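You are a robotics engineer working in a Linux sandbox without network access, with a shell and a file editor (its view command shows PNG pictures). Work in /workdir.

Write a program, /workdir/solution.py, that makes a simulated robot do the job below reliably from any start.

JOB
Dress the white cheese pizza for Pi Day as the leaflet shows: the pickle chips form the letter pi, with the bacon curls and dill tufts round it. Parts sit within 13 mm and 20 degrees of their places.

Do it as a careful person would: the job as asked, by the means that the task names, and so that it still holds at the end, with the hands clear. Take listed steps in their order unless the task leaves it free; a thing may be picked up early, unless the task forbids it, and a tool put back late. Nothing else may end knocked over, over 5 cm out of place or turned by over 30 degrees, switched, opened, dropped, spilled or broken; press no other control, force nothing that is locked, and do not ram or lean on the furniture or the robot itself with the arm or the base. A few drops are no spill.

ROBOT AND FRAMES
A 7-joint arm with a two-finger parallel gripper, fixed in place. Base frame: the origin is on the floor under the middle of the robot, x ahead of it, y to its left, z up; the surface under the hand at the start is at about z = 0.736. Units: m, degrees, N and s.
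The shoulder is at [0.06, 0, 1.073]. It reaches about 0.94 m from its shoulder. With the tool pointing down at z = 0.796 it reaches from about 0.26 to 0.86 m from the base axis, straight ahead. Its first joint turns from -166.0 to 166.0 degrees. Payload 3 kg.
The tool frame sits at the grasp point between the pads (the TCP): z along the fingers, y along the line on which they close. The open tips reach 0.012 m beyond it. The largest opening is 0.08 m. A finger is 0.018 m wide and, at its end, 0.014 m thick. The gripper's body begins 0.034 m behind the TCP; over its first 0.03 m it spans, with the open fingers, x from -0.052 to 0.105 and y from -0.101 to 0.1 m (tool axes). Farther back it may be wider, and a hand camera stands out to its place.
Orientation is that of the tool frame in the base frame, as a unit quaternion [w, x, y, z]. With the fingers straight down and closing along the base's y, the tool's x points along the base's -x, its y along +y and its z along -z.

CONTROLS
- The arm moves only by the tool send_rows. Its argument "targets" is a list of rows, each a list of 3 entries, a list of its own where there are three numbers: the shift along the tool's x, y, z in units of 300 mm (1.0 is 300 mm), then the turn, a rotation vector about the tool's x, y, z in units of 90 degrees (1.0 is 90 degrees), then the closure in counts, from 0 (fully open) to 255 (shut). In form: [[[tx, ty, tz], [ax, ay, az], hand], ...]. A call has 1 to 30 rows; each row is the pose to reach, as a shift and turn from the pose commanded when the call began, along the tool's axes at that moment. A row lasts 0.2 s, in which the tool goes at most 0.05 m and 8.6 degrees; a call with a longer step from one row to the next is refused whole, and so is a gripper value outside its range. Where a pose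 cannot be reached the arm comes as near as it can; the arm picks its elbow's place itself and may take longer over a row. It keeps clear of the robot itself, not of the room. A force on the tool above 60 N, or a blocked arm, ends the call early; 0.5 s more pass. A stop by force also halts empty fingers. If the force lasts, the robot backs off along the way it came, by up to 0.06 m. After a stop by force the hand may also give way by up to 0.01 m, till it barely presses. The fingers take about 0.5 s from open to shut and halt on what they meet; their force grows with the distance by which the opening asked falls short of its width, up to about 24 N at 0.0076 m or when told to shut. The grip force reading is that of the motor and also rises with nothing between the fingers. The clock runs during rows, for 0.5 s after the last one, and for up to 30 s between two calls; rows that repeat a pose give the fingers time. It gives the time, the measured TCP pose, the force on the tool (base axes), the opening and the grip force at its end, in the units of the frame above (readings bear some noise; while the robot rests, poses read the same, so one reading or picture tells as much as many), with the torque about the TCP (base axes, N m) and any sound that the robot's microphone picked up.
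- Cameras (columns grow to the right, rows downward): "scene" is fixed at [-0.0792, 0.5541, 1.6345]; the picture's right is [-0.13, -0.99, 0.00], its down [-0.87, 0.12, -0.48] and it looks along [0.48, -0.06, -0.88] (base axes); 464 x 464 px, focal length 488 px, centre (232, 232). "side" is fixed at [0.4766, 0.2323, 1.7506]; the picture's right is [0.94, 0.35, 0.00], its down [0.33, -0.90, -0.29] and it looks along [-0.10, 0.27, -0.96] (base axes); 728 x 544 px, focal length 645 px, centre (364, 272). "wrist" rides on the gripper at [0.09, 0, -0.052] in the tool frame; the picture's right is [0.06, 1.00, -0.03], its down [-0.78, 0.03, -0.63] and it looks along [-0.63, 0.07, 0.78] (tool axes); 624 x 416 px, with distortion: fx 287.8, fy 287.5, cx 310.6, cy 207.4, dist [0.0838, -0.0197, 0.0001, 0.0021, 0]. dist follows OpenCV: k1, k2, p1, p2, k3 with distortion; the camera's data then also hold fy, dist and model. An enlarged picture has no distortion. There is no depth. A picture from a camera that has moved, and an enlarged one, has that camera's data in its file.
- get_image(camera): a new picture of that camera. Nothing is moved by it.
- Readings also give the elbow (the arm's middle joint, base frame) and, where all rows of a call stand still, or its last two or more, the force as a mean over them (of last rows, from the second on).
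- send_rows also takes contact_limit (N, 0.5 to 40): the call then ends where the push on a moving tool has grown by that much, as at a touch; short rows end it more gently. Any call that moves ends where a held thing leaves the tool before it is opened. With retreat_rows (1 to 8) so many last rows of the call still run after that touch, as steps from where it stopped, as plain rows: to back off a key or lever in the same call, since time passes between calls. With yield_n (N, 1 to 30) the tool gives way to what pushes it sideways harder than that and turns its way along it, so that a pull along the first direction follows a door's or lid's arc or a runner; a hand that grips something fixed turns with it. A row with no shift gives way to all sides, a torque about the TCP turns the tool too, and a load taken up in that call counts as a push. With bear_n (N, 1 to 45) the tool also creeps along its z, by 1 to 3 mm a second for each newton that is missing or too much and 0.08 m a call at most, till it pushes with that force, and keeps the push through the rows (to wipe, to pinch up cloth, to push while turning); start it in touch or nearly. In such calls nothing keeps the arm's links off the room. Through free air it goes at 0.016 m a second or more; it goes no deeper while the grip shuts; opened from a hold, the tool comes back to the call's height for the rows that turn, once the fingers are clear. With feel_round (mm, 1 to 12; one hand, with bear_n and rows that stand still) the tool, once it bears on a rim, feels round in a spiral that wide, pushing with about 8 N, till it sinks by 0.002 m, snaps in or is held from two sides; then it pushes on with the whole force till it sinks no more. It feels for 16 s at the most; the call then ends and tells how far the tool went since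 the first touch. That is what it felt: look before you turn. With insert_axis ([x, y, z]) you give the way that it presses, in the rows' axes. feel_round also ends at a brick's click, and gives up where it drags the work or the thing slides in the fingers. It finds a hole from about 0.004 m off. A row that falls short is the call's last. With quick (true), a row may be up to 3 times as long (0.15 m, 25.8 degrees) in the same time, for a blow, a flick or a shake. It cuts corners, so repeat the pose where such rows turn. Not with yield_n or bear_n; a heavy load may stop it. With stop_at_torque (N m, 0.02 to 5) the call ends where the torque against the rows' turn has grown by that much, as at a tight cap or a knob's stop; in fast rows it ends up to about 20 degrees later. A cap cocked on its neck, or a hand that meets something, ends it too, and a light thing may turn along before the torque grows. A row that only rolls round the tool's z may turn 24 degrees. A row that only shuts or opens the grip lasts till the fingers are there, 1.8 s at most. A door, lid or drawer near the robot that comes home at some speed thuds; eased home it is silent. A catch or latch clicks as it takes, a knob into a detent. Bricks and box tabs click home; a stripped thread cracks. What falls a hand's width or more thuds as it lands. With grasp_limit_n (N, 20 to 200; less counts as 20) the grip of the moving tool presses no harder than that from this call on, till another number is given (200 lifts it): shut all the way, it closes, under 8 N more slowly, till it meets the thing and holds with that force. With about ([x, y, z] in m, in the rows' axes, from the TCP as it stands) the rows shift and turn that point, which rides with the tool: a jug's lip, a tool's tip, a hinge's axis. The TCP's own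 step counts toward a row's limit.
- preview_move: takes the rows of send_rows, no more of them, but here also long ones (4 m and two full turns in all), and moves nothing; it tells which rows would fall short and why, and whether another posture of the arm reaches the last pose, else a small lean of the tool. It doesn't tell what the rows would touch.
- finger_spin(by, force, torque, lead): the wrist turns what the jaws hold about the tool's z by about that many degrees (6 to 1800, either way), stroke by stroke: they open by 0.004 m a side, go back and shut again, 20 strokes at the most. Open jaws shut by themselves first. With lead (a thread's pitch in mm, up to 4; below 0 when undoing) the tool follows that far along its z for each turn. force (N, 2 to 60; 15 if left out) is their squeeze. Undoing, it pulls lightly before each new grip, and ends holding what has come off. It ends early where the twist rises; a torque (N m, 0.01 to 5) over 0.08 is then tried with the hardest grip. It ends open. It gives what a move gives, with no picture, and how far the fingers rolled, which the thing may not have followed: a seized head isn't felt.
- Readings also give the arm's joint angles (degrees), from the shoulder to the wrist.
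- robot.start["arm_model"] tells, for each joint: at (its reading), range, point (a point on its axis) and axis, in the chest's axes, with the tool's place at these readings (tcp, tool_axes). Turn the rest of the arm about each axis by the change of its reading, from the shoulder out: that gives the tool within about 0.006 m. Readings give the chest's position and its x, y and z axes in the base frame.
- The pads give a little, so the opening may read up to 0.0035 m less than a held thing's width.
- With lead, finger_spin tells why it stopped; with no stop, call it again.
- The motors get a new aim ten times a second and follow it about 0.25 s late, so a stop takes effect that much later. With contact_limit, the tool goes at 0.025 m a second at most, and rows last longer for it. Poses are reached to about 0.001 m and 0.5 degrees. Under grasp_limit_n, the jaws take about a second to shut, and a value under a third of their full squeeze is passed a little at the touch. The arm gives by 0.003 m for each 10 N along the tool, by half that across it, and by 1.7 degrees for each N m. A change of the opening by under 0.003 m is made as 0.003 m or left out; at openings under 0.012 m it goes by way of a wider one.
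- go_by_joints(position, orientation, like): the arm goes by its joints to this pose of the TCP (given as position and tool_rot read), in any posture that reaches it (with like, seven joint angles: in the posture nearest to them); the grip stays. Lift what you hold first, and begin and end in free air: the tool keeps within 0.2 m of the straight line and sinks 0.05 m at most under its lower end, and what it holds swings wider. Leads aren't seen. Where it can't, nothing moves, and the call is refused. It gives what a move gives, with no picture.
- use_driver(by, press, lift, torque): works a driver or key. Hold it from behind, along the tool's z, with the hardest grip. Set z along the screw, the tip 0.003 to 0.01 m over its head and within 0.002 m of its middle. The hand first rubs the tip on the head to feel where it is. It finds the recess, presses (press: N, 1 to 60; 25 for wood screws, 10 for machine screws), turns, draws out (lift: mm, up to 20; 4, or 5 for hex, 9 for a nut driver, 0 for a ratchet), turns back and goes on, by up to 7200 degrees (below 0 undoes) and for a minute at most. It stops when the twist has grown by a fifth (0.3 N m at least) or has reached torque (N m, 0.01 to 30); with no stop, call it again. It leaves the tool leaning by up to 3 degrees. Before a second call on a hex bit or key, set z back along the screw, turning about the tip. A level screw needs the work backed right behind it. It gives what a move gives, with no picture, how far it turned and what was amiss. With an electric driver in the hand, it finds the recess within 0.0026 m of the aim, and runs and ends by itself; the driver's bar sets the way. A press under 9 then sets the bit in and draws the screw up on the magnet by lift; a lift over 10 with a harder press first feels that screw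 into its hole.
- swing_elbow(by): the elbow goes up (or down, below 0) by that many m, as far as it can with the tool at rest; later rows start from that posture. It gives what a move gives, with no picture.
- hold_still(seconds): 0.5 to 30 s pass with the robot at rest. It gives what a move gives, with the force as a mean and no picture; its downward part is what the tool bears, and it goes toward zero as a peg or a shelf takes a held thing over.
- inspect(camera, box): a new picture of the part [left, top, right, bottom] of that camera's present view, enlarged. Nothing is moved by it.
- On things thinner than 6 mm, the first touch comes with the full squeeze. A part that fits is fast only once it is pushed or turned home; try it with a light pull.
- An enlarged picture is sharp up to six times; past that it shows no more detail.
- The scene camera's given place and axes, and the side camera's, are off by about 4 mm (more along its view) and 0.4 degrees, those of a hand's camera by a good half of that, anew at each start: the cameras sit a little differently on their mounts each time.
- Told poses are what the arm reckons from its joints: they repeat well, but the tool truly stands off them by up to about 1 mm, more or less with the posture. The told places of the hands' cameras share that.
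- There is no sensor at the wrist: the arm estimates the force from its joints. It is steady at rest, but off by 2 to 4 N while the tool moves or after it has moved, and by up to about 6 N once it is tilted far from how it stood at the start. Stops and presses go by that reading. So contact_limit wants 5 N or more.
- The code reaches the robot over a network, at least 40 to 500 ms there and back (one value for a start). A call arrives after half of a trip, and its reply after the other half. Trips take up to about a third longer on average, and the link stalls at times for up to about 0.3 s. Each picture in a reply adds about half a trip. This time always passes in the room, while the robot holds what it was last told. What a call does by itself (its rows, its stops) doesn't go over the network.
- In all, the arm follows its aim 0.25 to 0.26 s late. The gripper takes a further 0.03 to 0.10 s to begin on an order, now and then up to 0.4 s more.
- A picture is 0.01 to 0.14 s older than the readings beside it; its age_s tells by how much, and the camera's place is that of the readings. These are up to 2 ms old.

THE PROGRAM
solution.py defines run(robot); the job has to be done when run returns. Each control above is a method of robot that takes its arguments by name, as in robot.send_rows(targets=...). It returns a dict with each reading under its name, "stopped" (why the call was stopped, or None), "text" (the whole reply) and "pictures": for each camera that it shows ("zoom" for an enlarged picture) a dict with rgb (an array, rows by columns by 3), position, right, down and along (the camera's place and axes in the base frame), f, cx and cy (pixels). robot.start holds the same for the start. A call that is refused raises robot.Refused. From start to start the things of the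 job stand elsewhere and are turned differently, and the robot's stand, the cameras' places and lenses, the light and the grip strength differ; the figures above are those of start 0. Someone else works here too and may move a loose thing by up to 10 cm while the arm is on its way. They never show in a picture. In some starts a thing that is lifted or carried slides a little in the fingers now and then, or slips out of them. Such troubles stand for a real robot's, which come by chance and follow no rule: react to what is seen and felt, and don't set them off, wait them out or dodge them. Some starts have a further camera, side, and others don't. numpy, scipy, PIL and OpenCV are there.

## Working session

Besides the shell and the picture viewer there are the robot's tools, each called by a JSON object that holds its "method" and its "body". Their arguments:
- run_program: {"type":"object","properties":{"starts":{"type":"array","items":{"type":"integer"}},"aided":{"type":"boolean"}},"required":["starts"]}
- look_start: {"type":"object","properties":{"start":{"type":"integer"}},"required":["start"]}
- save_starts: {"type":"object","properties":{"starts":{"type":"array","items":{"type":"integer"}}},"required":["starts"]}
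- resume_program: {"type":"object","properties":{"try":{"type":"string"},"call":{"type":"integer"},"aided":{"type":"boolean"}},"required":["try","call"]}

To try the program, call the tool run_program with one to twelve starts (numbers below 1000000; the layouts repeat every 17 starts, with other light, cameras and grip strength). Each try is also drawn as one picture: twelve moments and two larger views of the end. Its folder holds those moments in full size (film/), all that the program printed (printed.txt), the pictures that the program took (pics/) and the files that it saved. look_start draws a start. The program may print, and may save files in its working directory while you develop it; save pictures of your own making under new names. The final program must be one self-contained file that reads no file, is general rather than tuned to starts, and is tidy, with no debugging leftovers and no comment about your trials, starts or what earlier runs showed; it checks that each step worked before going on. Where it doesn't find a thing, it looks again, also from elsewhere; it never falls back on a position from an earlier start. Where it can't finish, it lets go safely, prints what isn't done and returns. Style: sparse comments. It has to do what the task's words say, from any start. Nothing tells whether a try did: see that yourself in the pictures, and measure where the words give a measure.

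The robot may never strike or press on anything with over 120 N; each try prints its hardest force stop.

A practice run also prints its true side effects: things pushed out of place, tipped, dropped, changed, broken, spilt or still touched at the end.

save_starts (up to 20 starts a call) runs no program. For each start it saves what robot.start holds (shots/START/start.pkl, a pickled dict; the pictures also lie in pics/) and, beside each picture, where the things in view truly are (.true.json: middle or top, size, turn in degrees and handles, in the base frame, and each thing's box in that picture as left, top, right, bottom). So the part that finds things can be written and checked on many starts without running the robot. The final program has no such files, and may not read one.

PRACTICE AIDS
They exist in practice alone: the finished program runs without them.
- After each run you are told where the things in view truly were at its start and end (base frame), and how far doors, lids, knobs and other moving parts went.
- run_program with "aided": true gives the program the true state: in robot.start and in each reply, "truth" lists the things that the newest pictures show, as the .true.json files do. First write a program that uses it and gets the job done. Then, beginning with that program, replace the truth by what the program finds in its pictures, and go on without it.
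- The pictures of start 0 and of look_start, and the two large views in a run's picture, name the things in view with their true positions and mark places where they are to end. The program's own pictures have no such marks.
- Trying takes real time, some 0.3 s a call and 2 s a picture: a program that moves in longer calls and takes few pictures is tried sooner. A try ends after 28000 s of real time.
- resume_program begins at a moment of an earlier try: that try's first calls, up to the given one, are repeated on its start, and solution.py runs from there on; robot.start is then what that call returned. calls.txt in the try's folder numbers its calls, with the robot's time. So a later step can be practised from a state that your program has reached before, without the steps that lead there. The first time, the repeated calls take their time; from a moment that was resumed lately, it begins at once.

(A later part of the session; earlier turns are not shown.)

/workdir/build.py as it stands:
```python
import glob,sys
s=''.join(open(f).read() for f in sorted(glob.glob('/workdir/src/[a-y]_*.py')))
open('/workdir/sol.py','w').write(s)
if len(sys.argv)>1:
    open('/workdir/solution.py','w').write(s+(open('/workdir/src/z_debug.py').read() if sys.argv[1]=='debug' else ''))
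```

```bash
cd /workdir && grep -h '^X' runs/070*/trace.txt; python build.py clean && wc solution.py
```

```text
X 30 42.4 1.66 5.5 5.8 6.2 5.5 5.6 5.2 5.1 0.76
X 35 45.8 1.6 11.4 12.0 12.3 12.2 12.6 11.7 12.0 0.78
X 40 43.6 1.4 25.9 26.4 26.8 25.7 25.8 26.2 26.1 0.78
X 45 45.7 1.66 5.2 5.4 5.4 6.1 5.7 5.1 5.6 0.78
X 50 45.7 1.6 11.7 11.5 11.2 11.9 12.0 11.7 12.0 0.78
X 55 43.5 1.4 26.9 25.9 25.9 26.0 26.7 25.9 26.0 0.80
X 60 44.6 1.66 5.3 5.0 5.4 5.2 5.5 5.6 5.6 0.78
X 65 42.7 1.6 10.8 11.0 10.7 10.5 10.4 11.1 10.7 0.77
X 70 46.2 1.4 25.9 26.8 26.3 26.2 26.4 25.8 26.4 0.77
X 75 44.2 1.66 6.1 5.7 5.8 5.6 5.7 5.8 6.1 0.77
X 80 43.8 1.6 9.0 8.4 8.6 8.8 8.5 9.0 9.1 0.81
X 85 42.3 1.4 25.9 25.9 26.4 25.8 26.2 26.1 26.3 0.80
X 90 43.7 1.66 7.7 8.1 7.8 8.1 8.3 8.0 8.5 0.81
X 95 46.9 1.6 12.8 13.0 13.2 14.0 13.7 13.7 13.1 0.79
X 100 42.1 1.4 26.9 26.6 26.3 26.3 26.2 27.0 26.3 0.56
X 106 42.8 1.66 5.6 5.7 5.9 6.3 6.0 6.1 5.8 0.78
X 111 46.3 1.6 11.2 10.8 10.5 10.8 10.3 10.7 10.8 0.80
X 116 42.2 1.4 24.0 24.9 24.3 24.0 24.1 13.2 13.0 0.79
X 30 44.9 1.66 5.5 5.5 5.5 5.2 5.1 5.2 6.2 0.63
X 35 43.3 1.6 6.6 6.9 6.8 6.7 7.0 7.0 6.5 0.69
X 40 43.9 1.4 22.0 21.7 21.9 21.8 22.2 22.0 21.6 0.58
X 45 42.9 1.66 6.5 7.1 7.2 6.8 6.9 5.9 7.0 0.68
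X 50 43.1 1.6 10.4 10.8 10.9 10.3 10.2 10.5 10.3 0.62
X 55 45.4 1.4 8.0 7.8 7.9 8.5 7.3 7.5 8.0 0.68
X 60 45.0 1.66 4.7 4.6 4.8 4.4 4.5 4.6 4.5 0.70
X 65 42.4 1.6 9.4 9.4 10.0 9.5 9.7 9.8 10.2 0.61
X 70 46.1 1.4 10.2 10.4 10.3 9.9 9.8 9.7 10.3 0.24
X 76 42.4 1.66 4.6 5.0 4.4 4.4 4.8 5.3 4.9 0.44
X 82 44.9 1.6 7.5 7.7 6.8 7.3 7.8 6.8 7.2 0.69
X 87 44.2 1.4 7.9 8.1 7.6 7.6 7.6 7.7 7.8 0.51
X 93 44.0 1.66 4.3 4.3 3.9 3.6 4.3 4.9 4.3 0.51
X 99 43.0 1.6 7.3 7.4 7.5 7.4 7.4 8.2 7.4 0.48
X 105 43.2 1.4 20.4 19.5 20.3 20.1 20.6 20.5 20.1 0.70
X 110 46.2 1.66 6.9 6.1 6.1 6.4 6.3 6.1 6.0 0.70
X 115 42.9 1.6 7.5 8.2 8.1 8.3 8.5 7.5 7.7 0.68
X 120 44.0 1.4 24.8 24.9 25.4 24.8 25.2 25.0 25.3 0.53
 1431  7723 65954 solution.py
```

```bash
cd /workdir && python build.py clean >/dev/null; sed -n 1,520p solution.py
```

```text
"""Dresses the pizza as the leaflet behind it shows.

Places on the table are complex numbers x + iy in the base frame; angles are in degrees.
"""
from contextlib import suppress
from dataclasses import dataclass, replace
from itertools import product

import cv2
import numpy as np
from scipy import ndimage
from scipy.optimize import least_squares, linear_sum_assignment
from scipy.signal import fftconvolve
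from scipy.spatial.transform import Rotation

CHIP, CURL, TUFT = 'pickle chip', 'bacon curl', 'dill tuft'
KINDS = (CHIP, CURL, TUFT)
HEIGHT_PER_RADIUS = {CHIP: .66, CURL: 1.16, TUFT: .95}
SYMMETRY = {CHIP: 180, CURL: 360, TUFT: 360}
TABLE = .736
SHOULDER = np.array([.06, 0, 1.073])
UP = np.array([0, 0, 1.])
DEGREES = np.arange(360)


class Trouble(Exception):
    pass


def spin(degrees):
    return np.exp(1j * np.radians(degrees))


def wrap(degrees, period=360):
    return (degrees + period / 2) % period - period / 2


def point(xy, z=0.):
    return np.stack(np.broadcast_arrays(np.real(xy), np.imag(xy), z), -1)


def level(points):
    return points[..., 0] + 1j * points[..., 1]


def bearing(xy):
    return np.angle(xy - level(SHOULDER), deg=True)


def grid(half, step):
    line = np.arange(-round(half / step), round(half / step) + 1) * step
    return line + 1j * line[:, None]


def polar(radii):
    return np.multiply.outer(spin(DEGREES), radii)


def remap(image, pixels, outside=0):
    maps = pixels.real.astype(np.float32), pixels.imag.astype(np.float32)
    return cv2.remap(image, *maps, cv2.INTER_LINEAR, borderValue=(outside,) * 3)


def blur(image, sigma):
    return cv2.GaussianBlur(np.asarray(image, np.float32), (0, 0), sigma)


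def smooth(image, sigma):
    """A blur that does not spread NaN."""
    known = np.isfinite(image)
    return np.where(known, blur(np.nan_to_num(image), sigma) / (blur(known, sigma) + 1e-6), np.float32(np.nan))


def disc(radius):
    return (abs(grid(radius, 1)) <= radius).astype(np.uint8)


def opened(mask, radius):
    return cv2.morphologyEx(mask.astype(np.uint8), cv2.MORPH_OPEN, disc(radius)) > 0


def blobs(mask, smallest, largest=np.inf):
    count, labels, stats, _ = cv2.connectedComponentsWithStats(mask.astype(np.uint8))
    return [labels == i for i in range(1, count) if smallest <= stats[i, cv2.CC_STAT_AREA] <= largest]


def peaks(image, apart, least):
    """Indices of an image's local maxima, the highest first."""
    tops = (image == ndimage.maximum_filter(image, 2 * apart + 1)) & (image > least)
    found = []
    for index in sorted(zip(*np.nonzero(tops)), key=lambda i: -image[i]):
        if all(abs(np.subtract(index, other)).max() > apart for other in found):
            found.append(index)
    return found


def tones(rgb):
    """Logarithmic brightness, red against green and green against blue."""
    r, g, b = np.moveaxis(np.log(rgb + 4), -1, 0)
    return (r + g + b) / 3, r - g, g - b


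def gradient(image):
    return (cv2.Sobel(image, -1, 1, 0) + 1j * cv2.Sobel(image, -1, 0, 1)) / 8


def edges(rgb, sigma, span):
    """Edge strength against that nearby, with the normal's angle doubled."""
    light, red, yellow = tones(blur(rgb, sigma))
    field = np.nan_to_num(sum(gradient(tone) ** 2 for tone in (light, 2 * red, yellow)))
    field /= np.sqrt(abs(field) + 1e-9)
    return field / (blur(abs(field), span) + .01)


class View:
    """A picture with its camera."""

    def __init__(self, picture):
        self.rgb = np.asarray(picture['rgb'], np.float32)
        self.eye = np.array(picture['position'], float)
        self.axes = np.stack([picture[k] for k in ('right', 'down', 'along')], 1)
        self.focal = picture['f']
        self.centre = np.array([picture['cx'], picture['cy']]) - .5
        self.mount = np.zeros(6)

    def project(self, points):
        turn = Rotation.from_rotvec(self.mount[3:]).as_matrix()
        local = ((points - self.eye) @ self.axes - self.mount[:3]) @ turn
        return local[..., :2] / np.maximum(local[..., 2:], 1e-3) * self.focal + self.centre

    def hit(self, pixel, z):
        """Where the ray through a pixel meets the height z."""
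        eye = self.eye + self.axes @ self.mount[:3]
        ray = self.axes @ Rotation.from_rotvec(self.mount[3:]).apply(np.append((pixel - self.centre) / self.focal, 1))
        return complex(level(eye + ray * (z - eye[2]) / ray[2]))

    def sample(self, points):
        """Colours at a 2D array of points; NaN outside the picture."""
        pixels = self.project(points).astype(np.float32)
        rows, columns = pixels.shape[0] // 2, pixels.shape[1] // 2
        stride = np.linalg.norm(pixels[rows, columns] - pixels[rows - 1, columns - 1])
        source = blur(self.rgb, stride / 4) if 2 < stride < 30 else self.rgb
        return cv2.remap(source, pixels, None, cv2.INTER_LINEAR, borderValue=(np.nan,) * 3)

    def slant(self, spot):
        """How far a point seems to move outward for each metre that it rises."""
        return level(spot - self.eye) / (self.eye[2] - spot[..., 2])


@dataclass
class Page:
    """The leaflet's plane, from its lower left corner."""
    corner: np.ndarray
    right: np.ndarray
    up: np.ndarray
    size: complex

    def at(self, spots):
        return self.corner + np.multiply.outer(np.real(spots), self.right) + np.multiply.outer(np.imag(spots), self.up)

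    def share(self, across, up):
        return complex(across * self.size.real, up * self.size.imag)

    def distance(self, points):
        offset = points - self.corner
        nearest = np.clip(offset @ self.right, 0, self.size.real) + 1j * np.clip(offset @ self.up, 0, self.size.imag)
        return np.linalg.norm(points - self.at(nearest), axis=-1)


def find_page(view, pizza, table):
    """The bright rectangle that stands on the table nearest to the pizza."""
    def page(v):
        along = np.exp(1j * v[2])
        return Page(np.array([v[0], v[1], table]), point(along), point(1j * along * np.sin(v[3]), np.cos(v[3])), v[4] + 1j * v[5])

    def corners(v):
        return view.project(page(v).at(np.array([0, v[4], v[4] + 1j * v[5], 1j * v[5]])))

    behind = pizza + (.2 + .2j) * spin(bearing(pizza))
    guess = [behind.real, behind.imag, np.radians(bearing(pizza) - 90), .5, .4, .28]
    expected = corners(guess) - corners(guess).mean(0)
    blue = blur(view.rgb[..., 2], .8)
    found = []
    for threshold in np.percentile(blue, 98) * np.arange(.4, .99, .03):
        for contour in cv2.findContours(opened(blue > threshold, 1).astype(np.uint8), cv2.RETR_EXTERNAL, cv2.CHAIN_APPROX_NONE)[0]:
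            quad = cv2.approxPolyDP(cv2.convexHull(contour), 6, True)[:, 0]
            area = cv2.contourArea(contour)
            if len(quad) != 4 or area < .03 * blue.size or abs(area / cv2.contourArea(quad) - 1) > .04:
                continue
            quad = quad[linear_sum_assignment(-expected @ (quad - quad.mean(0)).T)[1]]
            rim = contour[:, 0].astype(np.float32)
            sides = []
            for a, b in zip(level(quad), np.roll(level(quad), -1)):
                along = (level(rim) - a) / (b - a)
                near = rim[(abs(along.imag * abs(b - a)) < 6) & (abs(along.real - .5) < .52)]
                dx, dy, x, y = cv2.fitLine(near, cv2.DIST_L1, 0, .01, .01)[:, 0]
                sides.append(np.cross([x, y, 1.], [dx, dy, 0.]))
            meets = np.cross(np.roll(sides, 1, 0), sides)
            fit = least_squares(lambda v: (corners(v) - meets[:, :2] / meets[:, 2:]).ravel(), guess)
            sheet = page(fit.x)
            if fit.cost < 8 and abs(fit.x[3]) < 1 and sheet.distance(point(pizza, table)) < .35:
                sharpness = abs(gradient(blue))[contour[:, 0, 1], contour[:, 0, 0]].mean()
                found.append((sharpness * area / (2 + fit.cost), sheet))
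    return max(found, key=lambda item: item[0])[1] if found else None


@dataclass(eq=False)
class Part:
    """A topping, or the place for one; z is the surface under it."""
    kind: str
    xy: complex
    z: float
    radius: float
    turn: float = None
    moves: int = 0

    @property
    def height(self):
        return self.radius * HEIGHT_PER_RADIUS[self.kind]

    @property
    def middle(self):
        return point(self.xy, self.z + self.height * np.mean(WALL[self.kind]))


CONTRAST = {CHIP: (-.5, -1.7, 1), CURL: (-.5, 1.5, 0), TUFT: (-1, -1, 0)}
SOFTNESS = {CHIP: .0007, CURL: .0009, TUFT: .002}
RIDGES_PER_RADIUS, COILS_PER_RADIUS, COIL_ENDS_APART = 2.3, 4.15, 108
SURE, LIKELY, FAINT = .55, .4, .33
WALL = {CHIP: (.22, .78), CURL: (.1, .9), TUFT: (.1, .45)}


def likeness(view, part, half, step):
    """Spots round a part, and how well its outline fits at each (up to 1)."""
    spots = part.xy + grid(half + .025, step)
    shade = np.tensordot(CONTRAST[part.kind], tones(view.sample(point(spots, part.middle[2]))), 1)
    sigma = max(SOFTNESS[part.kind] / step, 1)
    slope = np.nan_to_num(gradient(smooth(shade, sigma))) * sigma
    slope /= abs(slope) + .05
    normals = spin(DEGREES)
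    rise = np.ptp(WALL[part.kind]) * part.height / 2
    shift = rise * view.slant(point(part.xy + part.radius * normals, part.middle[2]))
    outline = (part.radius * normals + shift * np.sign((shift / normals).real)) / step
    size = round(.025 / step)
    kernel = np.zeros((2 * size + 1,) * 2, np.complex64)
    np.add.at(kernel, tuple(np.rint([outline.imag, outline.real]).astype(int) + size), normals.conj() / 360)
    return spots, fftconvolve(slope, kernel, 'same').real


def radiance(view, part, spots, step):
    """How well edges radiate from each spot, as a tuft's needles do."""
    rays = grid(part.radius, step) / part.radius
    kernel = -np.sign(rays).conj() ** 2 * (abs(abs(rays) - .72) < .32)
    return fftconvolve(edges(view.sample(point(spots, part.middle[2])), 1, 8), kernel / abs(kernel).sum(), 'same').real


def locate(view, part, reach, step=.0003):
    """The part where it fits best within reach, and how well."""
    spots, fit = likeness(view, part, reach, step)
    fit[abs(spots - part.xy) > reach] = -np.inf
    if part.kind == TUFT:
        # Its soft outline says little about its middle, and fits mere stains half well.
        return replace(part, xy=spots.flat[np.argmax(fit + 2 * radiance(view, part, spots, step))]), max(fit.max(), 0) ** 2
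    return replace(part, xy=spots.flat[fit.argmax()]), fit.max()


def group_shift(view, parts):
    """How far off a group of like parts appears as a whole."""
    places = np.array([part.xy for part in parts])
    spots, fit = likeness(view, replace(parts[0], xy=places.mean()), .2, .0012)
    shifts = grid(.07, .001).ravel()
    cost = abs(shifts / 4) ** 2
    for peak in peaks(fit, 8, SURE):
        cost += np.minimum(abs(spots[peak] - places[:, None] - shifts).min(0), .022) ** 2
    return shifts[cost.argmin()]


def fit_mount(views, parts, reach, slack):
    """Sets the camera's offset on its bracket, and the parts' places, so that all views agree."""
    mount = views[0].mount
    sightings = {}
    shifts = [group_shift(view, parts) for view in views]
    for part in parts:
        found = [(view, *locate(view, replace(part, xy=part.xy + shift), reach)) for view, shift in zip(views, shifts)]
        pixels = [(view, view.project(seen.middle)) for view, seen, fit in found if fit > SURE]
        if len(pixels) > 2:
            sightings[part] = pixels
    if len(sightings) < len(parts) / 2:
        return False

    def misses(values):
        mount[:] = values[:6]
        result = [values / np.repeat([.004, .005, slack], [3, 3, 1])]
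        for part, pixels in sightings.items():
            spots = np.array([view.hit(pixel, part.middle[2] + values[6]) for view, pixel in pixels])
            weights = np.array([1000 / (view.eye[2] - part.z + .1) for view, _ in pixels])
            part.xy = np.average(spots, weights=weights ** 2)
            result.append(((spots - part.xy) * weights).view(float))
        return np.concatenate(result)

    values = least_squares(misses, np.append(mount, 0), loss='soft_l1', x_scale=.003).x
    agreed = np.median(abs(misses(values))) < 5
    for part in parts:
        part.z += values[6]
    return agreed


def ridge_evidence(colours):
    """Strength of a chip's ridges for each degree of turn; colours(spots) takes spots in radii."""
    spots = grid(1, .04)
    inside = abs(spots) < .85
    across = np.multiply.outer(spin(-np.arange(180)), spots[inside]).real
    green = np.log(colours(spots)[..., 1] + 4)
    evidence = np.zeros(180)
    for frequency in (RIDGES_PER_RADIUS, 2 * RIDGES_PER_RADIUS):
        detail = np.nan_to_num(green - blur(green, 7.5 / frequency)) * (1 - (abs(spots) / .85) ** 4)
        power = abs(np.exp(2j * np.pi * frequency * across) @ detail[inside]) ** 2
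        evidence += power / (np.median(power) + 1e-9)
    return evidence


def spiral_fit(colours):
    """The middle of a curl's spiral, and its fit, whose phase tells the turn."""
    spots = grid(.9, .02)
    red = np.log(colours(grid(1.2, .02))[..., 0] + 4)
    detail = np.nan_to_num(smooth(red, 1) - smooth(red, 6))
    spiral = spin(360 * COILS_PER_RADIUS * (1.02 - abs(spots))) * np.sign(-spots) * (abs(abs(spots) - .57) < .25)
    fits = fftconvolve(detail / (blur(abs(detail), 6) + .01), spiral, 'valid') / abs(spiral).sum()
    best = abs(fits).argmax()
    return grid(.3, .02).flat[best], fits.flat[best]


def coil_evidence(seen):
    """For each degree, how well a curl's spiral ends there; the curl may be a little oval."""
    rounded = [lambda spots, dent=dent: seen(spots * (1 - abs(dent)) - dent * spots.conj())
               for dent in (0, *np.outer((.025, .05), spin(DEGREES[::45])).flat)]
    colours = max(rounded, key=lambda colours: abs(spiral_fit(colours)[1]))
    middle, fit = spiral_fit(colours)
    core, groove, ridge = (np.nan_to_num(tones(colours(middle + polar(np.linspace(*radii, 6))))).mean(2)
                           for radii in ((.2, .3), (.88, .92), (.98, 1.04)))
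    strip = ridge[1] + groove[1] + (ridge[0] - groove[0]) / 2 - np.roll(core[1], COIL_ENDS_APART)
    nearby = np.arange(-30, 31)
    fall = ndimage.convolve1d(strip, np.sign(nearby) * np.exp(-abs(nearby) / 7), mode='wrap')
    fall *= 1 + (np.sign(fit) * spin(-DEGREES)).real
    return fall * abs(fit) / (fall.max() + 1e-9)


def fringe(colours, contrast):
    """Angular spectrum of a part's ragged rim, taken round its own middle."""
    rays = polar(np.linspace(.56, 1.44, 45))
    middle = 0
    for _ in range(3):
        shade = smooth(np.tensordot(contrast, tones(colours(middle + rays)), 1), .7)
        body = np.median(np.nan_to_num(shade[:, :6]))
        shade = np.nan_to_num(shade, nan=body)
        ground = ndimage.median_filter(np.median(shade[:, -6:], 1), 15, mode='wrap')[:, None]
        ink = (shade - ground) / np.maximum(body - ground, .2)
        rim = .02 * np.clip((ink[:, 8:-6] - .25) / .2, 0, 1).sum(1)
        clear = ndimage.minimum_filter1d(body - ground[:, 0], 31, mode='wrap') > .5 * np.median(body - ground)
        if clear.any():
            rim = np.interp(DEGREES, DEGREES[clear], rim[clear], period=360)
        middle += 2 * np.mean(rim * spin(DEGREES))
    spectrum = np.fft.rfft(rim)[:40] * np.clip((np.arange(40) - 1) / 8, 0, 1)
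    return spectrum / (np.linalg.norm(spectrum) + 1e-9)


def needle_evidence(colours, sample):
    """For each degree, how well a tuft's needles match those of a sample that is turned so far."""
    def detail(rgb):
        shade = np.tensordot((-.5, -1, .4), tones(rgb), 1)
        fine = np.nan_to_num(smooth(shade, .7) - smooth(shade, 4))
        return fine / (blur(abs(fine), 6) + .1)

    seen, spots = detail(colours(grid(1.5, .03))), grid(40, 1)
    rays = remap(detail(sample(.03 * spots)), polar(np.arange(18, 37)) - spots[0, 0])
    rays -= ndimage.gaussian_filter1d(rays, 25, 0, mode='wrap')
    patterns = (remap(rays, abs(spots) - 18 + 1j * ((np.angle(spots, deg=True) - turn) % 360)) for turn in DEGREES)
    return np.array([cv2.matchTemplate(seen, pattern, cv2.TM_CCORR_NORMED).max() for pattern in patterns])


def clear_peak(evidence, lead, rival):
    """The turn with most evidence, if it leads all other turns and a rival value by a factor."""
    apart = abs(wrap(np.arange(len(evidence)) - evidence.argmax(), len(evidence)))
    return float(evidence.argmax()) if evidence.max() > lead * max(evidence[apart > 15].max(), rival) else None


def complexion(view, part):
    """Logarithmic colours of a part's core, rim and near side."""
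    spots = grid(1, .1)
    top = view.sample(point(part.xy + part.radius * spots, part.z + .7 * part.height))
    near = -np.sign(view.slant(part.middle)) * spin(40 * spots.real)
    side = view.sample(point(part.xy + .9 * part.radius * near, part.z + part.height * (.45 + .15 * spots.imag)))
    return np.log(4 + np.array([top[abs(spots) < .35].mean(0), top[abs(abs(spots) - .55) < .15].mean(0), side.mean((0, 1))]))


def kind_by_colour(colours, white):
    red, green, _ = colours[:2].mean(0) - np.log(4 + white)
    return CURL if red - green > .27 else CHIP if red > -.65 else TUFT


@dataclass
class Board:
    xy: complex
    size: complex
    turn: float
    white: np.ndarray

    def depth(self, xy):
        """How far spots lie inside the edge."""
        local = (xy - self.xy) * spin(-self.turn)
        return np.minimum(self.size.real / 2 - abs(local.real), self.size.imag / 2 - abs(local.imag))


def find_boards(view, centre, z):
    """White rectangles that lie flat within reach, each with how well it fills its frame."""
    step = .002
    spots = centre + grid(.36, step)
    rgb = view.sample(point(spots, z))
    _, red, yellow = tones(rgb)
    warmth = smooth(red + yellow, .7)
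    for threshold in np.arange(0, .7, .04):
        mask = opened(warmth < threshold, 2).astype(np.uint8)
        for contour in cv2.findContours(mask, cv2.RETR_EXTERNAL, cv2.CHAIN_APPROX_SIMPLE)[0]:
            middle, size, turn = cv2.minAreaRect(contour)
            board = Board(spots[0, 0] + step * complex(*middle), step * complex(*size), turn, None)
            if min(size) * step < .07 or max(size) * step > .34 or abs(board.xy - level(SHOULDER)) > .9:
                continue
            fill = cv2.contourArea(contour) / np.prod(size)
            if fill > .84:
                yield fill, replace(board, white=np.nanmedian(rgb[board.depth(spots) > 0], 0))


PLAN_PANEL = (.82, .21)
STEP_ICONS = ((.623, .854), (.946, .854), (.303, .41))
NOTCH_PAST_END = 7


def read_order(view, page):
    """The kinds in the order of the icons on the leaflet's steps."""
    colours = [view.sample(page.at(page.share(*icon) + grid(.005, .001))).mean((0, 1)) for icon in STEP_ICONS]
    curl = tones(np.array(colours))[1].argmax()
    chip = max(set(range(3)) - {curl}, key=lambda i: colours[i][1])
    return [CURL if i == curl else CHIP if i == chip else TUFT for i in range(3)]


class Plan:
    """The drawing "from above": the crust's outline and the places, in pizza radii."""

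    def __init__(self, view, page):
        self.view, self.page = view, page
        self.centre, self.scale = page.share(*PLAN_PANEL), page.size.real / 8
        spots = grid(1.3, .01)
        yellow = blur(np.nan_to_num(tones(self.colours(spots))[2]), 1.5)
        paper, dough = np.median(yellow[abs(abs(spots) - 1.2) < .05]), np.median(yellow[abs(spots) < .8])
        drawn = ndimage.binary_fill_holes(yellow > .6 * paper + .4 * dough)
        discs = [b for b in blobs(opened(drawn, 10), 2e4, 4.5e4) if b[len(b) // 2, len(b) // 2]]
        if not discs:
            raise Trouble('no plan was found on the leaflet')
        self.centre += self.scale * spots[discs[0]].mean()
        self.scale *= .01 * np.sqrt(discs[0].sum() / np.pi)

        rays = polar(np.linspace(.93, 1.07, 100))
        rise = ndimage.gaussian_filter(self.colours(rays)[..., 2], (.5, 3), order=(0, 1), mode=('wrap', 'nearest'))
        rim = ndimage.median_filter(abs(rays[0])[np.nan_to_num(rise).argmax(1)], 3, mode='wrap')
        self.outline = ndimage.gaussian_filter1d(rim / rim.mean(), .7, mode='wrap')
        self.scale *= rim.mean()
        self.places = self.read_places()
        if {p.kind for p in self.places} != set(KINDS):
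            raise Trouble('the plan on the leaflet could not be read')
        self.ridges = sum(map(ridge_evidence, self.glyphs(CHIP))).argmax()
        rims = {kind: np.mean([fringe(glyph, (-1, 0, 0)) for glyph in self.glyphs(kind)], 0) for kind in (CURL, TUFT)}
        self.notch = np.fft.irfft(1j * rims[CURL], 360).argmin() - NOTCH_PAST_END
        self.fringe, self.first_tuft = rims[TUFT], None

    def colours(self, spots):
        return self.view.sample(self.page.at(self.centre + self.scale * spots))

    def read_places(self):
        step = .003
        spots = grid(.8, step)
        rgb = blur(np.nan_to_num(self.colours(spots)), 1)
        dough = np.median(rgb[abs(spots) < .8], 0)
        yellow = tones(rgb / dough * 150)[2]
        ink = ndimage.binary_fill_holes(rgb[..., 0] < .75 * dough[0]) & (abs(spots) < .8)
        depth = blur(ndimage.distance_transform_edt(ink), 1) * step
        places, cores = [], {}
        for peak in peaks(depth, 20, .045):
            reach = abs(spots - spots[peak]) / depth[peak]
            green = np.median(yellow[reach < .7]) > .05
            body = ink & (reach < (1.06 if green else 1.45))
            places.append(Part(CHIP, spots[body].mean(), 0, step * np.sqrt(body.sum() / np.pi)))
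            if not green:
                cores[places[-1]] = rgb[abs(reach - .4) < .1].mean() / rgb[abs(reach - .7) < .12].mean()
        # Both dark glyphs are rings; the tuft's has the paler core.
        for place, core in cores.items():
            place.kind = TUFT if 2 * core > min(cores.values()) + max(cores.values()) else CURL
        return places

    def glyphs(self, kind):
        return [lambda spots, p=p: self.colours(p.xy + p.radius * spots) for p in self.places if p.kind == kind]

    def turn_evidence(self, kind, colours):
        """How well a part fits its glyph and the glyph's mirror image, for each degree of turn."""
        if kind == CHIP:
            return np.outer([1, 0], np.roll(ridge_evidence(colours), -self.ridges))
        if kind == CURL:
            return np.roll([coil_evidence(colours), coil_evidence(lambda spots: colours(spots.conj()))], -self.notch, 1)
        return np.fft.irfft(fringe(colours, (-.3, -1, .8)) * [self.fringe.conj(), self.fringe], 360) * 180

    def turn(self, kind, tops):
        """A part's turn against its glyph, from its colours in some views; None if unclear or not upright."""
        if kind == TUFT and self.first_tuft:
            fits = needle_evidence(tops[-1], self.first_tuft)
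            return clear_peak(fits, 1.2, .38)
        evidence = [self.turn_evidence(kind, top) for top in tops]
        for top, (upright, mirrored) in zip(tops, evidence) if kind != CHIP else ():
            if upright.max() > max(.56 if kind == TUFT else .46, mirrored.max() + .1):
                if kind == TUFT and upright.max() > .6:
                    self.first_tuft = lambda spots: top(spots * spin(upright.argmax()))
                return float(upright.argmax())
```

```bash
cd /workdir && sed -n 520,1000p solution.py
```

```text
                return float(upright.argmax())
        if kind != CHIP and len(tops) < 3:
            return None
        upright, mirrored = sum(evidence)
        return clear_peak(upright, 1.15, mirrored.max())


@dataclass
class Pizza:
    """z is the height of the cheese."""
    xy: complex
    z: float
    radius: float = .14
    turn: float = 0.

    def at(self, spots):
        return self.xy + self.radius * spin(self.turn) * spots

    def within(self, xy):
        return (xy - self.xy) / (self.radius * spin(self.turn))


def find_pizza(view, z):
    """The middle of the best pale disc in a brown ring, and its score."""
    step = .005
    spots = grid(1, step)
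    _, red, yellow = tones(view.sample(point(spots, z)))
    slope = np.nan_to_num(gradient(blur(red + yellow, 1)))
    slope /= abs(slope) + .02
    normals = spin(np.arange(48) * 7.5)
    votes = [np.maximum((slope / n).real - 1.5 * abs((slope / n).imag), 0) for n in normals]
    score = np.max([sum(np.roll(v, (-round(r * n.imag), -round(r * n.real)), (0, 1)) for v, n in zip(votes, normals))
                    for r in np.arange(.093, .135, step) / step], 0) / len(normals)
    return spots.flat[score.argmax()], score.max()


def fit_pizza(view, pizza, outline):
    """Lays the leaflet's crust outline on a view from above; gives the pizza and its lead over other turns."""
    step, growth = .0007, .004
    spots = grid(.19, step)
    field = edges(view.sample(point(pizza.xy + spots, pizza.z)), 1, 4)
    field = np.dstack([field.real, field.imag]).astype(np.float32)
    radii = .115 * np.exp(growth * np.arange(96))
    rays = (polar(radii) - spots[0, 0]) / step
    curve = outline * spin(DEGREES)
    normals = np.angle((np.roll(curve, -1) - np.roll(curve, 1)) / (1j * curve))
    offsets = wrap(np.arange(96), 96) - np.log(outline)[:, None] / growth
    pattern = np.fft.fft2(np.maximum(1 - abs(offsets), 0) * np.exp(2j * normals)[:, None]).conj()
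    # Only the crust's waves count, so that the plate's round rim does not.
    pattern *= 1 - np.exp(-(wrap(DEGREES)[:, None] / 4) ** 2)

    def scores(shift):
        seen = level(remap(field, rays + shift / step)) * spin(-2 * DEGREES)[:, None]
        return np.fft.ifft2(np.fft.fft2(seen) * pattern).real[:, 12:-12]

    shift = 0
    for half, pitch in ((.012, .0012), (.0012, .0003)):
        shift = max((shift + grid(half, pitch)).flat, key=lambda s: scores(s).max())
    score = scores(shift)
    turn, size = np.unravel_index(score.argmax(), score.shape)
    lead = score.max() / score[abs(wrap(DEGREES - turn)) > 8].max()
    return Pizza(pizza.xy + shift, pizza.z, radii[size + 12], float(turn)), lead


def freckles(view, spots, z):
    """The browned specks of the cheese, free of light and shade."""
    _, red, yellow = tones(view.sample(point(spots, z)))
    step = abs(spots[0, 1] - spots[0, 0])
    detail = np.nan_to_num(smooth(red + yellow, .0008 / step) - smooth(red + yellow, .004 / step))
    return np.clip(detail, -.1, .1)


def cheese_height(first, second, pizza):
    """The height at which two views of the cheese agree, and how well."""
    spots = pizza.xy + grid(.04, .0007)
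    heights = pizza.z + np.arange(-.01, .01, .0003)
    fits = [np.corrcoef(freckles(first, spots, z).flat, freckles(second, spots, z).flat)[0, 1] for z in heights]
    return heights[np.argmax(fits)], max(fits)


def cheese_shift(first, second, pizza):
    """How far on the cheese lies in the second view; nothing where the views do not match."""
    fit = cv2.matchTemplate(freckles(second, pizza.xy + grid(.056, .0005), pizza.z),
                            freckles(first, pizza.xy + grid(.05, .0005), pizza.z), cv2.TM_CCORR_NORMED)
    return grid(.006, .0005).flat[fit.argmax()] * (fit.max() > .3)


GENTLE, UNLIMITED = 20, 200
FINGER_REACH, FINGER_HALF_WIDTH, FINGER_THICKNESS = .012, .009, .014
HAND = np.array([(x, side * y, z) for x, y in ((-.052, 0), (-.052, .04), (-.042, .07), (-.032, .101), (0, .101),
                                               (.032, .101), (.07, .07), (.105, .045), (.105, 0))
                 for side in (-1, 1) for z in (-.034, -.065, -.095)])


def pose(xy, z, yaw, tilt=0.):
    """At a yaw equal to the bearing the camera is on the robot's side, and a tilt leans the fingers away from it."""
    return np.array([xy.real, xy.imag, z, yaw, tilt])


def attitude(yaw, tilt):
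    return Rotation.from_euler('ZY', [yaw, 180 - tilt], degrees=True).as_matrix()


def backed(at, height):
    """A pose drawn back along the fingers, till it is so much higher."""
    axis = attitude(*at[3:])[:, 2]
    return at + np.append(axis * height / axis[2], [0, 0])


def hand_points(at):
    return at[:3] + HAND @ attitude(*at[3:]).T


def reach_left(at):
    """How much further the arm could stretch."""
    axis = attitude(*at[3:])[:, 2]
    wrist = at[:3] - .207 * axis - SHOULDER
    return .709 - np.hypot(wrist @ axis, np.linalg.norm(np.cross(wrist, axis)) - .088)


def closure(width):
    return int(np.clip(round(255 * (1 - width / .08)), 0, 255))


class Arm:
    def __init__(self, robot):
        self.robot = robot
        self.hand = 0
        self.grip_limit = UNLIMITED
        self.page = None
        self.mount = np.zeros(6)
        self.note(robot.start)
        self.camera = View(robot.start['pictures']['wrist'])
        self.camera_place = (self.camera.eye - self.pose[:3]) @ self.axes
        self.camera_axes = self.axes.T @ self.camera.axes

    def note(self, reply):
        self.reply = reply
        self.axes = Rotation.from_quat(np.roll(reply['tool_rot'], -1)).as_matrix()
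        position = np.array(reply['position'], float)
        yaw, pitch, _ = Rotation.from_matrix(self.axes @ attitude(0, 0)).as_euler('ZYX', degrees=True)
        about = bearing(level(position)) - reply['joint angles'][6]
        self.pose = np.append(position, [about + wrap(yaw - about), -pitch])

    def room(self, at):
        """What is left of the arm's reach and of the distance to the leaflet."""
        return min(reach_left(at), self.page.distance(hand_points(at)).min() - .012 if self.page else 1)

    def is_at(self, goal):
        return np.linalg.norm((self.pose - goal)[:3]) < .004 and np.linalg.norm((self.pose - goal)[3:]) < 2.5

    def route(self, goal, step):
        def line(a, b, length):
            count = max(np.linalg.norm((b - a)[:3]) / length, np.linalg.norm((b - a)[3:]) / 8, 1)
            return list(np.linspace(a, b, int(np.ceil(count)) + 1)[1:])

        path = [self.pose]
        for at in line(self.pose, goal, step)[:-1]:
            for _ in range(20):
                if at[2] < TABLE + .055 or self.room(at) > -.007:
                    break
                at[:3] -= point(.003 * spin(bearing(level(at))))
            path += line(path[-1], at, .048)
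        return path[1:] + line(path[-1], goal, .048) + [goal]

    def send(self, steps, **options):
        """Runs (pose, closure) steps; False if the robot ended them early."""
        for first in range(0, len(steps), 30):
            batch = steps[first:first + 30]
            rows = [[((at - self.pose)[:3] @ self.axes / .3).tolist(),
                     (Rotation.from_matrix(self.axes.T @ attitude(*at[3:])).as_rotvec(degrees=True) / 90).tolist(), hand]
                    for at, hand in batch]
            self.note(self.robot.send_rows(targets=rows, grasp_limit_n=self.grip_limit, **options))
            if self.reply['stopped'] or not self.is_at(batch[-1][0]):
                return False
        return True

    def go(self, goal, step=.04):
        for _ in range(5):
            before = self.pose
            if self.send([(at, self.hand) for at in self.route(goal, step)]):
                return
            if np.linalg.norm(self.reply['contact_force']) > 12:
                self.send([(at, self.hand) for at in self.route(before, .01)[:3]])
                raise Trouble('the hand met something')
        if not self.is_at(goal):
            raise Trouble('the arm did not get where it had to')

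    def feel(self, goal, step):
        """Creeps to a pose; True where it meets something on the way, twice alike."""
        start, last = self.pose, np.inf
        for _ in range(5):
            self.send([(at, self.hand) for at in self.route(goal, step)], contact_limit=5)
            if not self.reply['stopped'] or abs(self.pose[2] - goal[2]) < .001:
                return not self.is_at(goal)
            if abs(self.pose[2] - last) < .0008:
                break
            last = self.pose[2]
            self.go(self.pose + (start - goal) * .005 / (start - goal)[2])
        return True

    def swing(self, goal):
        """Goes by joints into the posture with the elbow on top; for high poses only."""
        side = float(bearing(level(goal)))
        quaternion = np.roll(Rotation.from_matrix(attitude(*goal[3:])).as_quat(), 1)
        try:
            self.note(self.robot.go_by_joints(position=goal[:3].tolist(), orientation=quaternion.tolist(),
                                              like=[side, 0, 0, 120, 0, 60, side - float(goal[3])]))
        except self.robot.Refused:
            pass
        self.go(goal)

    def rise(self, z):
        if self.pose[2] < z - .005:
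            self.go(backed(self.pose, z - self.pose[2]), step=.01)

    def set_hand(self, width):
        self.hand = closure(width)
        if not self.send([(self.pose, self.hand)] * 3):
            self.note(self.robot.hold_still(seconds=.5))

    def facing(self, target, eye, yaw, off_axis=27):
        """The pose that has the camera at eye and the target clear of the fingers."""
        sight = target - eye
        tilt = np.degrees(np.arctan2((level(sight) * spin(-yaw)).real, -sight[2])) - off_axis
        return np.append(eye - attitude(yaw, tilt) @ self.camera_place, [yaw, tilt])

    def look(self, points=None):
        """A wrist picture, enlarged to the given points."""
        size = np.array(self.camera.rgb.shape[1::-1])
        low, high = np.zeros(2), size
        if points is not None:
            self.camera.eye = self.pose[:3] + self.axes @ self.camera_place
            self.camera.axes = self.axes @ self.camera_axes
            pixels = self.camera.project(points.reshape(-1, 3))
            low = np.clip(pixels.min(0), 0, size - 40)
            high = np.clip(pixels.max(0), low + 40, size)
        view = View(self.robot.inspect(camera='wrist', box=[int(v) for v in (*low, *high)])['pictures']['zoom'])
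        view.mount = self.mount
        return view

    def look_round(self, xy, z, radius):
        return self.look(point(xy + polar(radius), z))

    def touch(self, xy, z):
        """The height of the hard surface near z."""
        self.hand = 240
        at = pose(xy, z + FINGER_REACH, self.pose[3])
        self.go(pose(xy, self.pose[2], at[3]))
        self.go(backed(at, .018), step=.02)
        met, height = self.feel(backed(at, -.028), .0008), self.pose[2] - FINGER_REACH
        self.rise(z + .07)
        self.hand = 0
        if not met:
            raise Trouble('the board could not be felt')
        return height


PLACE_TOLERANCE, TURN_TOLERANCE = .013, 20
BOARD_THICKNESS = .009
CRUST_HEIGHT = .019
FLAT_CHEESE, CRUST_TOP, PLATE_RIM = .72, .835, 1.07
INK_LINE = .0042
TIP_GAP = {CHIP: .003, CURL: .004, TUFT: .0055}
WIDTH_PER_RADIUS = {CHIP: 1.87, CURL: 1.92, TUFT: 1.75}
# Curls are brittle, and the jaws jerk where the opening asked is only just under a part's width.
GRIP_PER_RADIUS = {CHIP: 1.82, CURL: 1.68, TUFT: 1.6}
GRIP_LIMIT = {CHIP: UNLIMITED, CURL: GENTLE, TUFT: UNLIMITED}
TUFT_FLANKS = ((44.5, 3.5, 0), (135, 3, 8))
SPREAD = {CHIP: 1.045, CURL: 1, TUFT: 1}
SIDES = np.arange(-90, 205, 4)
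TILTS = (0, -7, 7, -13, 13, -18, 18, -23, -28, -33, -38)
CARRYING_STEP = .03
MOST_MOVES = 7


def tip_height(part, tilt):
    """Where the fingers' lowest corner is when they grip a part."""
    return part.z + max(TIP_GAP[part.kind] - 2 * FINGER_HALF_WIDTH * spin(abs(tilt)).imag, .0007)


def grasp_pose(part, yaw, tilt):
    """The more the fingers lean, the nearer to their low corner they take the part."""
    lean = spin(abs(tilt))
    edge = np.clip(TIP_GAP[part.kind] / (2 * lean.imag + 1e-9), .0045, FINGER_HALF_WIDTH)
    offset = lean * complex(FINGER_HALF_WIDTH, FINGER_REACH) - edge * lean.real
    return pose(part.xy + np.sign(tilt) * offset.real * spin(yaw), tip_height(part, tilt) + offset.imag, yaw, tilt)


def finger_span(part):
    """From a gripped part's middle to the back of a finger."""
    return part.radius * WIDTH_PER_RADIUS[part.kind] / 2 + FINGER_THICKNESS


def finger_room(part, yaw, tilt, others):
    """The gap between other parts and the fingers that grip this one."""
    room = .02
    lowest = tip_height(part, tilt)
    for other in others:
        overlap = other.z + other.height + .0005 - lowest
        if overlap > 0 and abs(other.xy - part.xy) < .06:
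            local = (other.xy - part.xy) * spin(-yaw)
            along = abs(local.real) - FINGER_HALF_WIDTH - overlap * abs(np.radians(tilt))
            room = min(room, np.hypot(max(along, 0), max(abs(local.imag) - finger_span(part), 0)) - other.radius)
    return room


def grip_width(part, yaw):
    """A chip needs a firmer grip where it is taken askew to its ridges."""
    askew = part.kind == CHIP and (part.turn is None or abs(wrap(yaw - part.turn, 90)) > 12)
    return part.radius * (1.62 if askew else GRIP_PER_RADIUS[part.kind])


def flank_cost(part, yaw):
    """Chips hang level when taken along or across their ridges; tufts roll out of the grip on all but a few flanks."""
    if part.kind == CURL or part.turn is None:
        return 0
    if part.kind == CHIP:
        askew = abs(wrap(yaw - part.turn, 90))
        return min((askew / 7) ** 2, 3 + ((45 - askew) / 7) ** 2) + .3 * spin(yaw - part.turn).real ** 2
    misses = [(wrap(yaw - part.turn - turn, 180) / leeway, cost) for turn, leeway, cost in TUFT_FLANKS]
    return min([miss ** 2 + cost for miss, cost in misses if abs(miss) < 3], default=40)


@dataclass
class Way:
    """How to bring a part to a goal, letting go of it a drop above that."""
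    cost: float = np.inf
    goal: Part = None
    pick_yaw: float = 0.
    place_yaw: float = 0.
    tilt: float = 0.
    drop: float = 0.


class Job:
    def __init__(self, robot):
        self.robot = robot
        self.arm = Arm(robot)
        self.board_z = TABLE + BOARD_THICKNESS
        self.pizza = self.plan = self.cheese = self.held = None
        self.misplacement = 0
        self.steps, self.parts, self.boards, self.foreign, self.failures = [], [], [], [], []
        self.looks = {}
        self.squeeze = dict.fromkeys(KINDS, 0)

    # Getting to know the table

    def stand_back(self, xy, back, above, side=0, z=None):
        """Looks at a spot from a slant, so that the hand's shadow falls short of it."""
        target = point(xy, self.board_z if z is None else z)
        yaw = bearing(xy) + side
        goal = self.arm.facing(target, target + point(-back * spin(yaw), above), yaw)
        self.arm.go(goal)
        if abs(self.arm.reply['joint angles'][2]) > 30 and not side:
            self.arm.swing(goal)

    def find_pizza(self):
        z = self.board_z + .02
        xy, score = find_pizza(View(self.robot.start['pictures']['scene']), z)
        self.arm.rise(TABLE + .25)
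        for side in (bearing(xy) if score > .3 else 0, 45, 90, -45, -90):
            self.arm.swing(pose(level(SHOULDER) + .4 * spin(side), TABLE + .48, side, 9))
            xy, score = find_pizza(self.arm.look(), z)
            if score < .43:
                xy, score = find_pizza(View(self.robot.get_image(camera='scene')['pictures']['scene']), z)
            if score >= .43:
                return Pizza(xy, z)
        raise Trouble('the pizza was not found')

    def read_leaflet(self):
        problem = Trouble('the leaflet was not found')
        for side, back in ((0, .4), (-20, .42), (20, .42), (0, .52)):
            behind = self.pizza.xy + .25 * spin(bearing(self.pizza.xy))
            self.stand_back(behind, back, .6 * back, side, self.pizza.z + .085)
            view = self.arm.look()
            page = find_page(view, self.pizza.xy, self.board_z - BOARD_THICKNESS)
            if page is None:
                continue
            self.arm.page = page
            try:
                self.plan = Plan(self.arm.look(page.at(page.share(*PLAN_PANEL) + polar(page.size.real / 5.5))), page)
                return view
            except Trouble as trouble:
                problem = trouble
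        raise problem

    def measure_pizza(self):
        """Finds the pizza's place and turn from above; what lies on it moves along."""
        old = self.pizza
        for side in (90, 135, -80):
            target, out = point(self.pizza.xy, old.z), bearing(self.pizza.xy)
            eye = point(level(SHOULDER) + min(abs(level(target - SHOULDER)) - .03, .66) * spin(out), old.z + .52)
            self.arm.go(self.arm.facing(target, eye, out + side))
            xy, score = find_pizza(self.arm.look(), old.z)
            self.pizza = replace(old, xy=xy if abs(xy - old.xy) < .15 else old.xy)
            view = self.arm.look_round(self.pizza.xy, old.z, .19)
            new, lead = fit_pizza(view, self.pizza, self.plan.outline)
            if lead > 1.35:
                new.xy += self.misplacement
                self.pizza = new
                for part in self.parts:
                    if abs(old.within(part.xy)) < 1:
                        part.xy = new.at(old.within(part.xy))
                        part.turn = None if part.turn is None else part.turn + new.turn - old.turn
                return view
        raise Trouble("the pizza's outline did not match the leaflet's")

    def measure_cheese(self):
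        """Finds the cheese's height from close by, and how far the view from high up misplaces it."""
        for side in (90, 135, 45):
            views, yaw = [], bearing(self.pizza.xy) + side
            for aside in (-.055, .055):
                self.arm.go(pose(self.pizza.xy + complex(.045, aside) * spin(yaw), self.pizza.z + .09, yaw))
                views.append(self.arm.look_round(self.pizza.xy, self.pizza.z, .075))
            z, fit = cheese_height(*views, self.pizza)
            if fit > .4:
                self.pizza.z = z
                top = self.measure_pizza()
                self.misplacement = np.mean([cheese_shift(top, view, self.pizza) for view in views])
                self.pizza.xy += self.misplacement
                return
        raise Trouble('the height of the cheese could not be measured')

    def radius(self, kind):
        return self.pizza.radius * (np.mean([p.radius for p in self.plan.places if p.kind == kind]) - INK_LINE)

    def count(self, kind):
        return sum(place.kind == kind for place in self.plan.places)

    def on_board(self, xy):
        return any(board.depth(xy) > 0 for board in self.boards)

    def on_pizza(self, xy):
        return abs(self.pizza.within(xy)) < 1

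    def surface(self, xy):
        if self.on_pizza(xy):
            return self.pizza.z
        return self.board_z - (0 if self.on_board(xy) else BOARD_THICKNESS)

    def guesses(self, view, centre, kind):
        """Where parts of a kind may lie, each with how far off that may be."""
        model = Part(kind, centre, self.board_z, self.radius(kind))
        spots, fits = likeness(view, model, .24, .0012)
        for peak in peaks(fits, 8, .3)[:60]:
            part = replace(model, xy=spots[peak])
            part.z = self.surface(part.xy - view.slant(part.middle) * .01)
            part.xy -= view.slant(part.middle) * (part.z - model.z)
            yield part, .003
        for part in self.parts:
            if part.kind == kind and self.on_pizza(part.xy):
                yield replace(model, xy=part.xy, z=part.z), .007

    def sight(self, view, centre, kind):
        """All that looks like a part of this kind in a view, as (part, fit, colours)."""
        white = np.mean([board.white for board in self.boards], 0)
        for guess, reach in self.guesses(view, centre, kind):
            part, fit = locate(view, guess, reach)
            colours = complexion(view, part)
            if fit > LIKELY and np.isfinite(colours).all() and kind_by_colour(colours, white) == kind:
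                yield part, fit, colours

    def survey(self):
        """Finds the boards and every part; parts that still lie as they did keep what is known of them."""
        self.arm.hand = 0
        known, found, out = self.parts, [], spin(bearing(self.pizza.xy))
        for side, nearer, back in ((0, 0, .36), (25, 0, .36), (-25, 0, .26), (0, .25, .11)):
            aim = self.pizza.xy - nearer * out
            self.stand_back(aim, back, .5, side, self.pizza.z)
            centres = aim + np.array([0, -.03 + .34j, -.03 - .34j]) * out
            views = [self.arm.look_round(centre, self.board_z, .23) for centre in centres]
            if not side and not nearer:
                self.boards = []
                self.cheese = views[0], replace(self.pizza)
            boards = [item for view, centre in zip(views, centres) for item in find_boards(view, centre, self.board_z)]
            for _, board in sorted(boards, key=lambda item: -item[0] * abs(item[1].size) ** .1):
                if not self.on_board(board.xy) and not nearer:
                    self.boards.append(board)
            for kind in KINDS if self.boards else ():
                seen = [item for view, centre in zip(views, centres) for item in self.sight(view, centre, kind)]
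```

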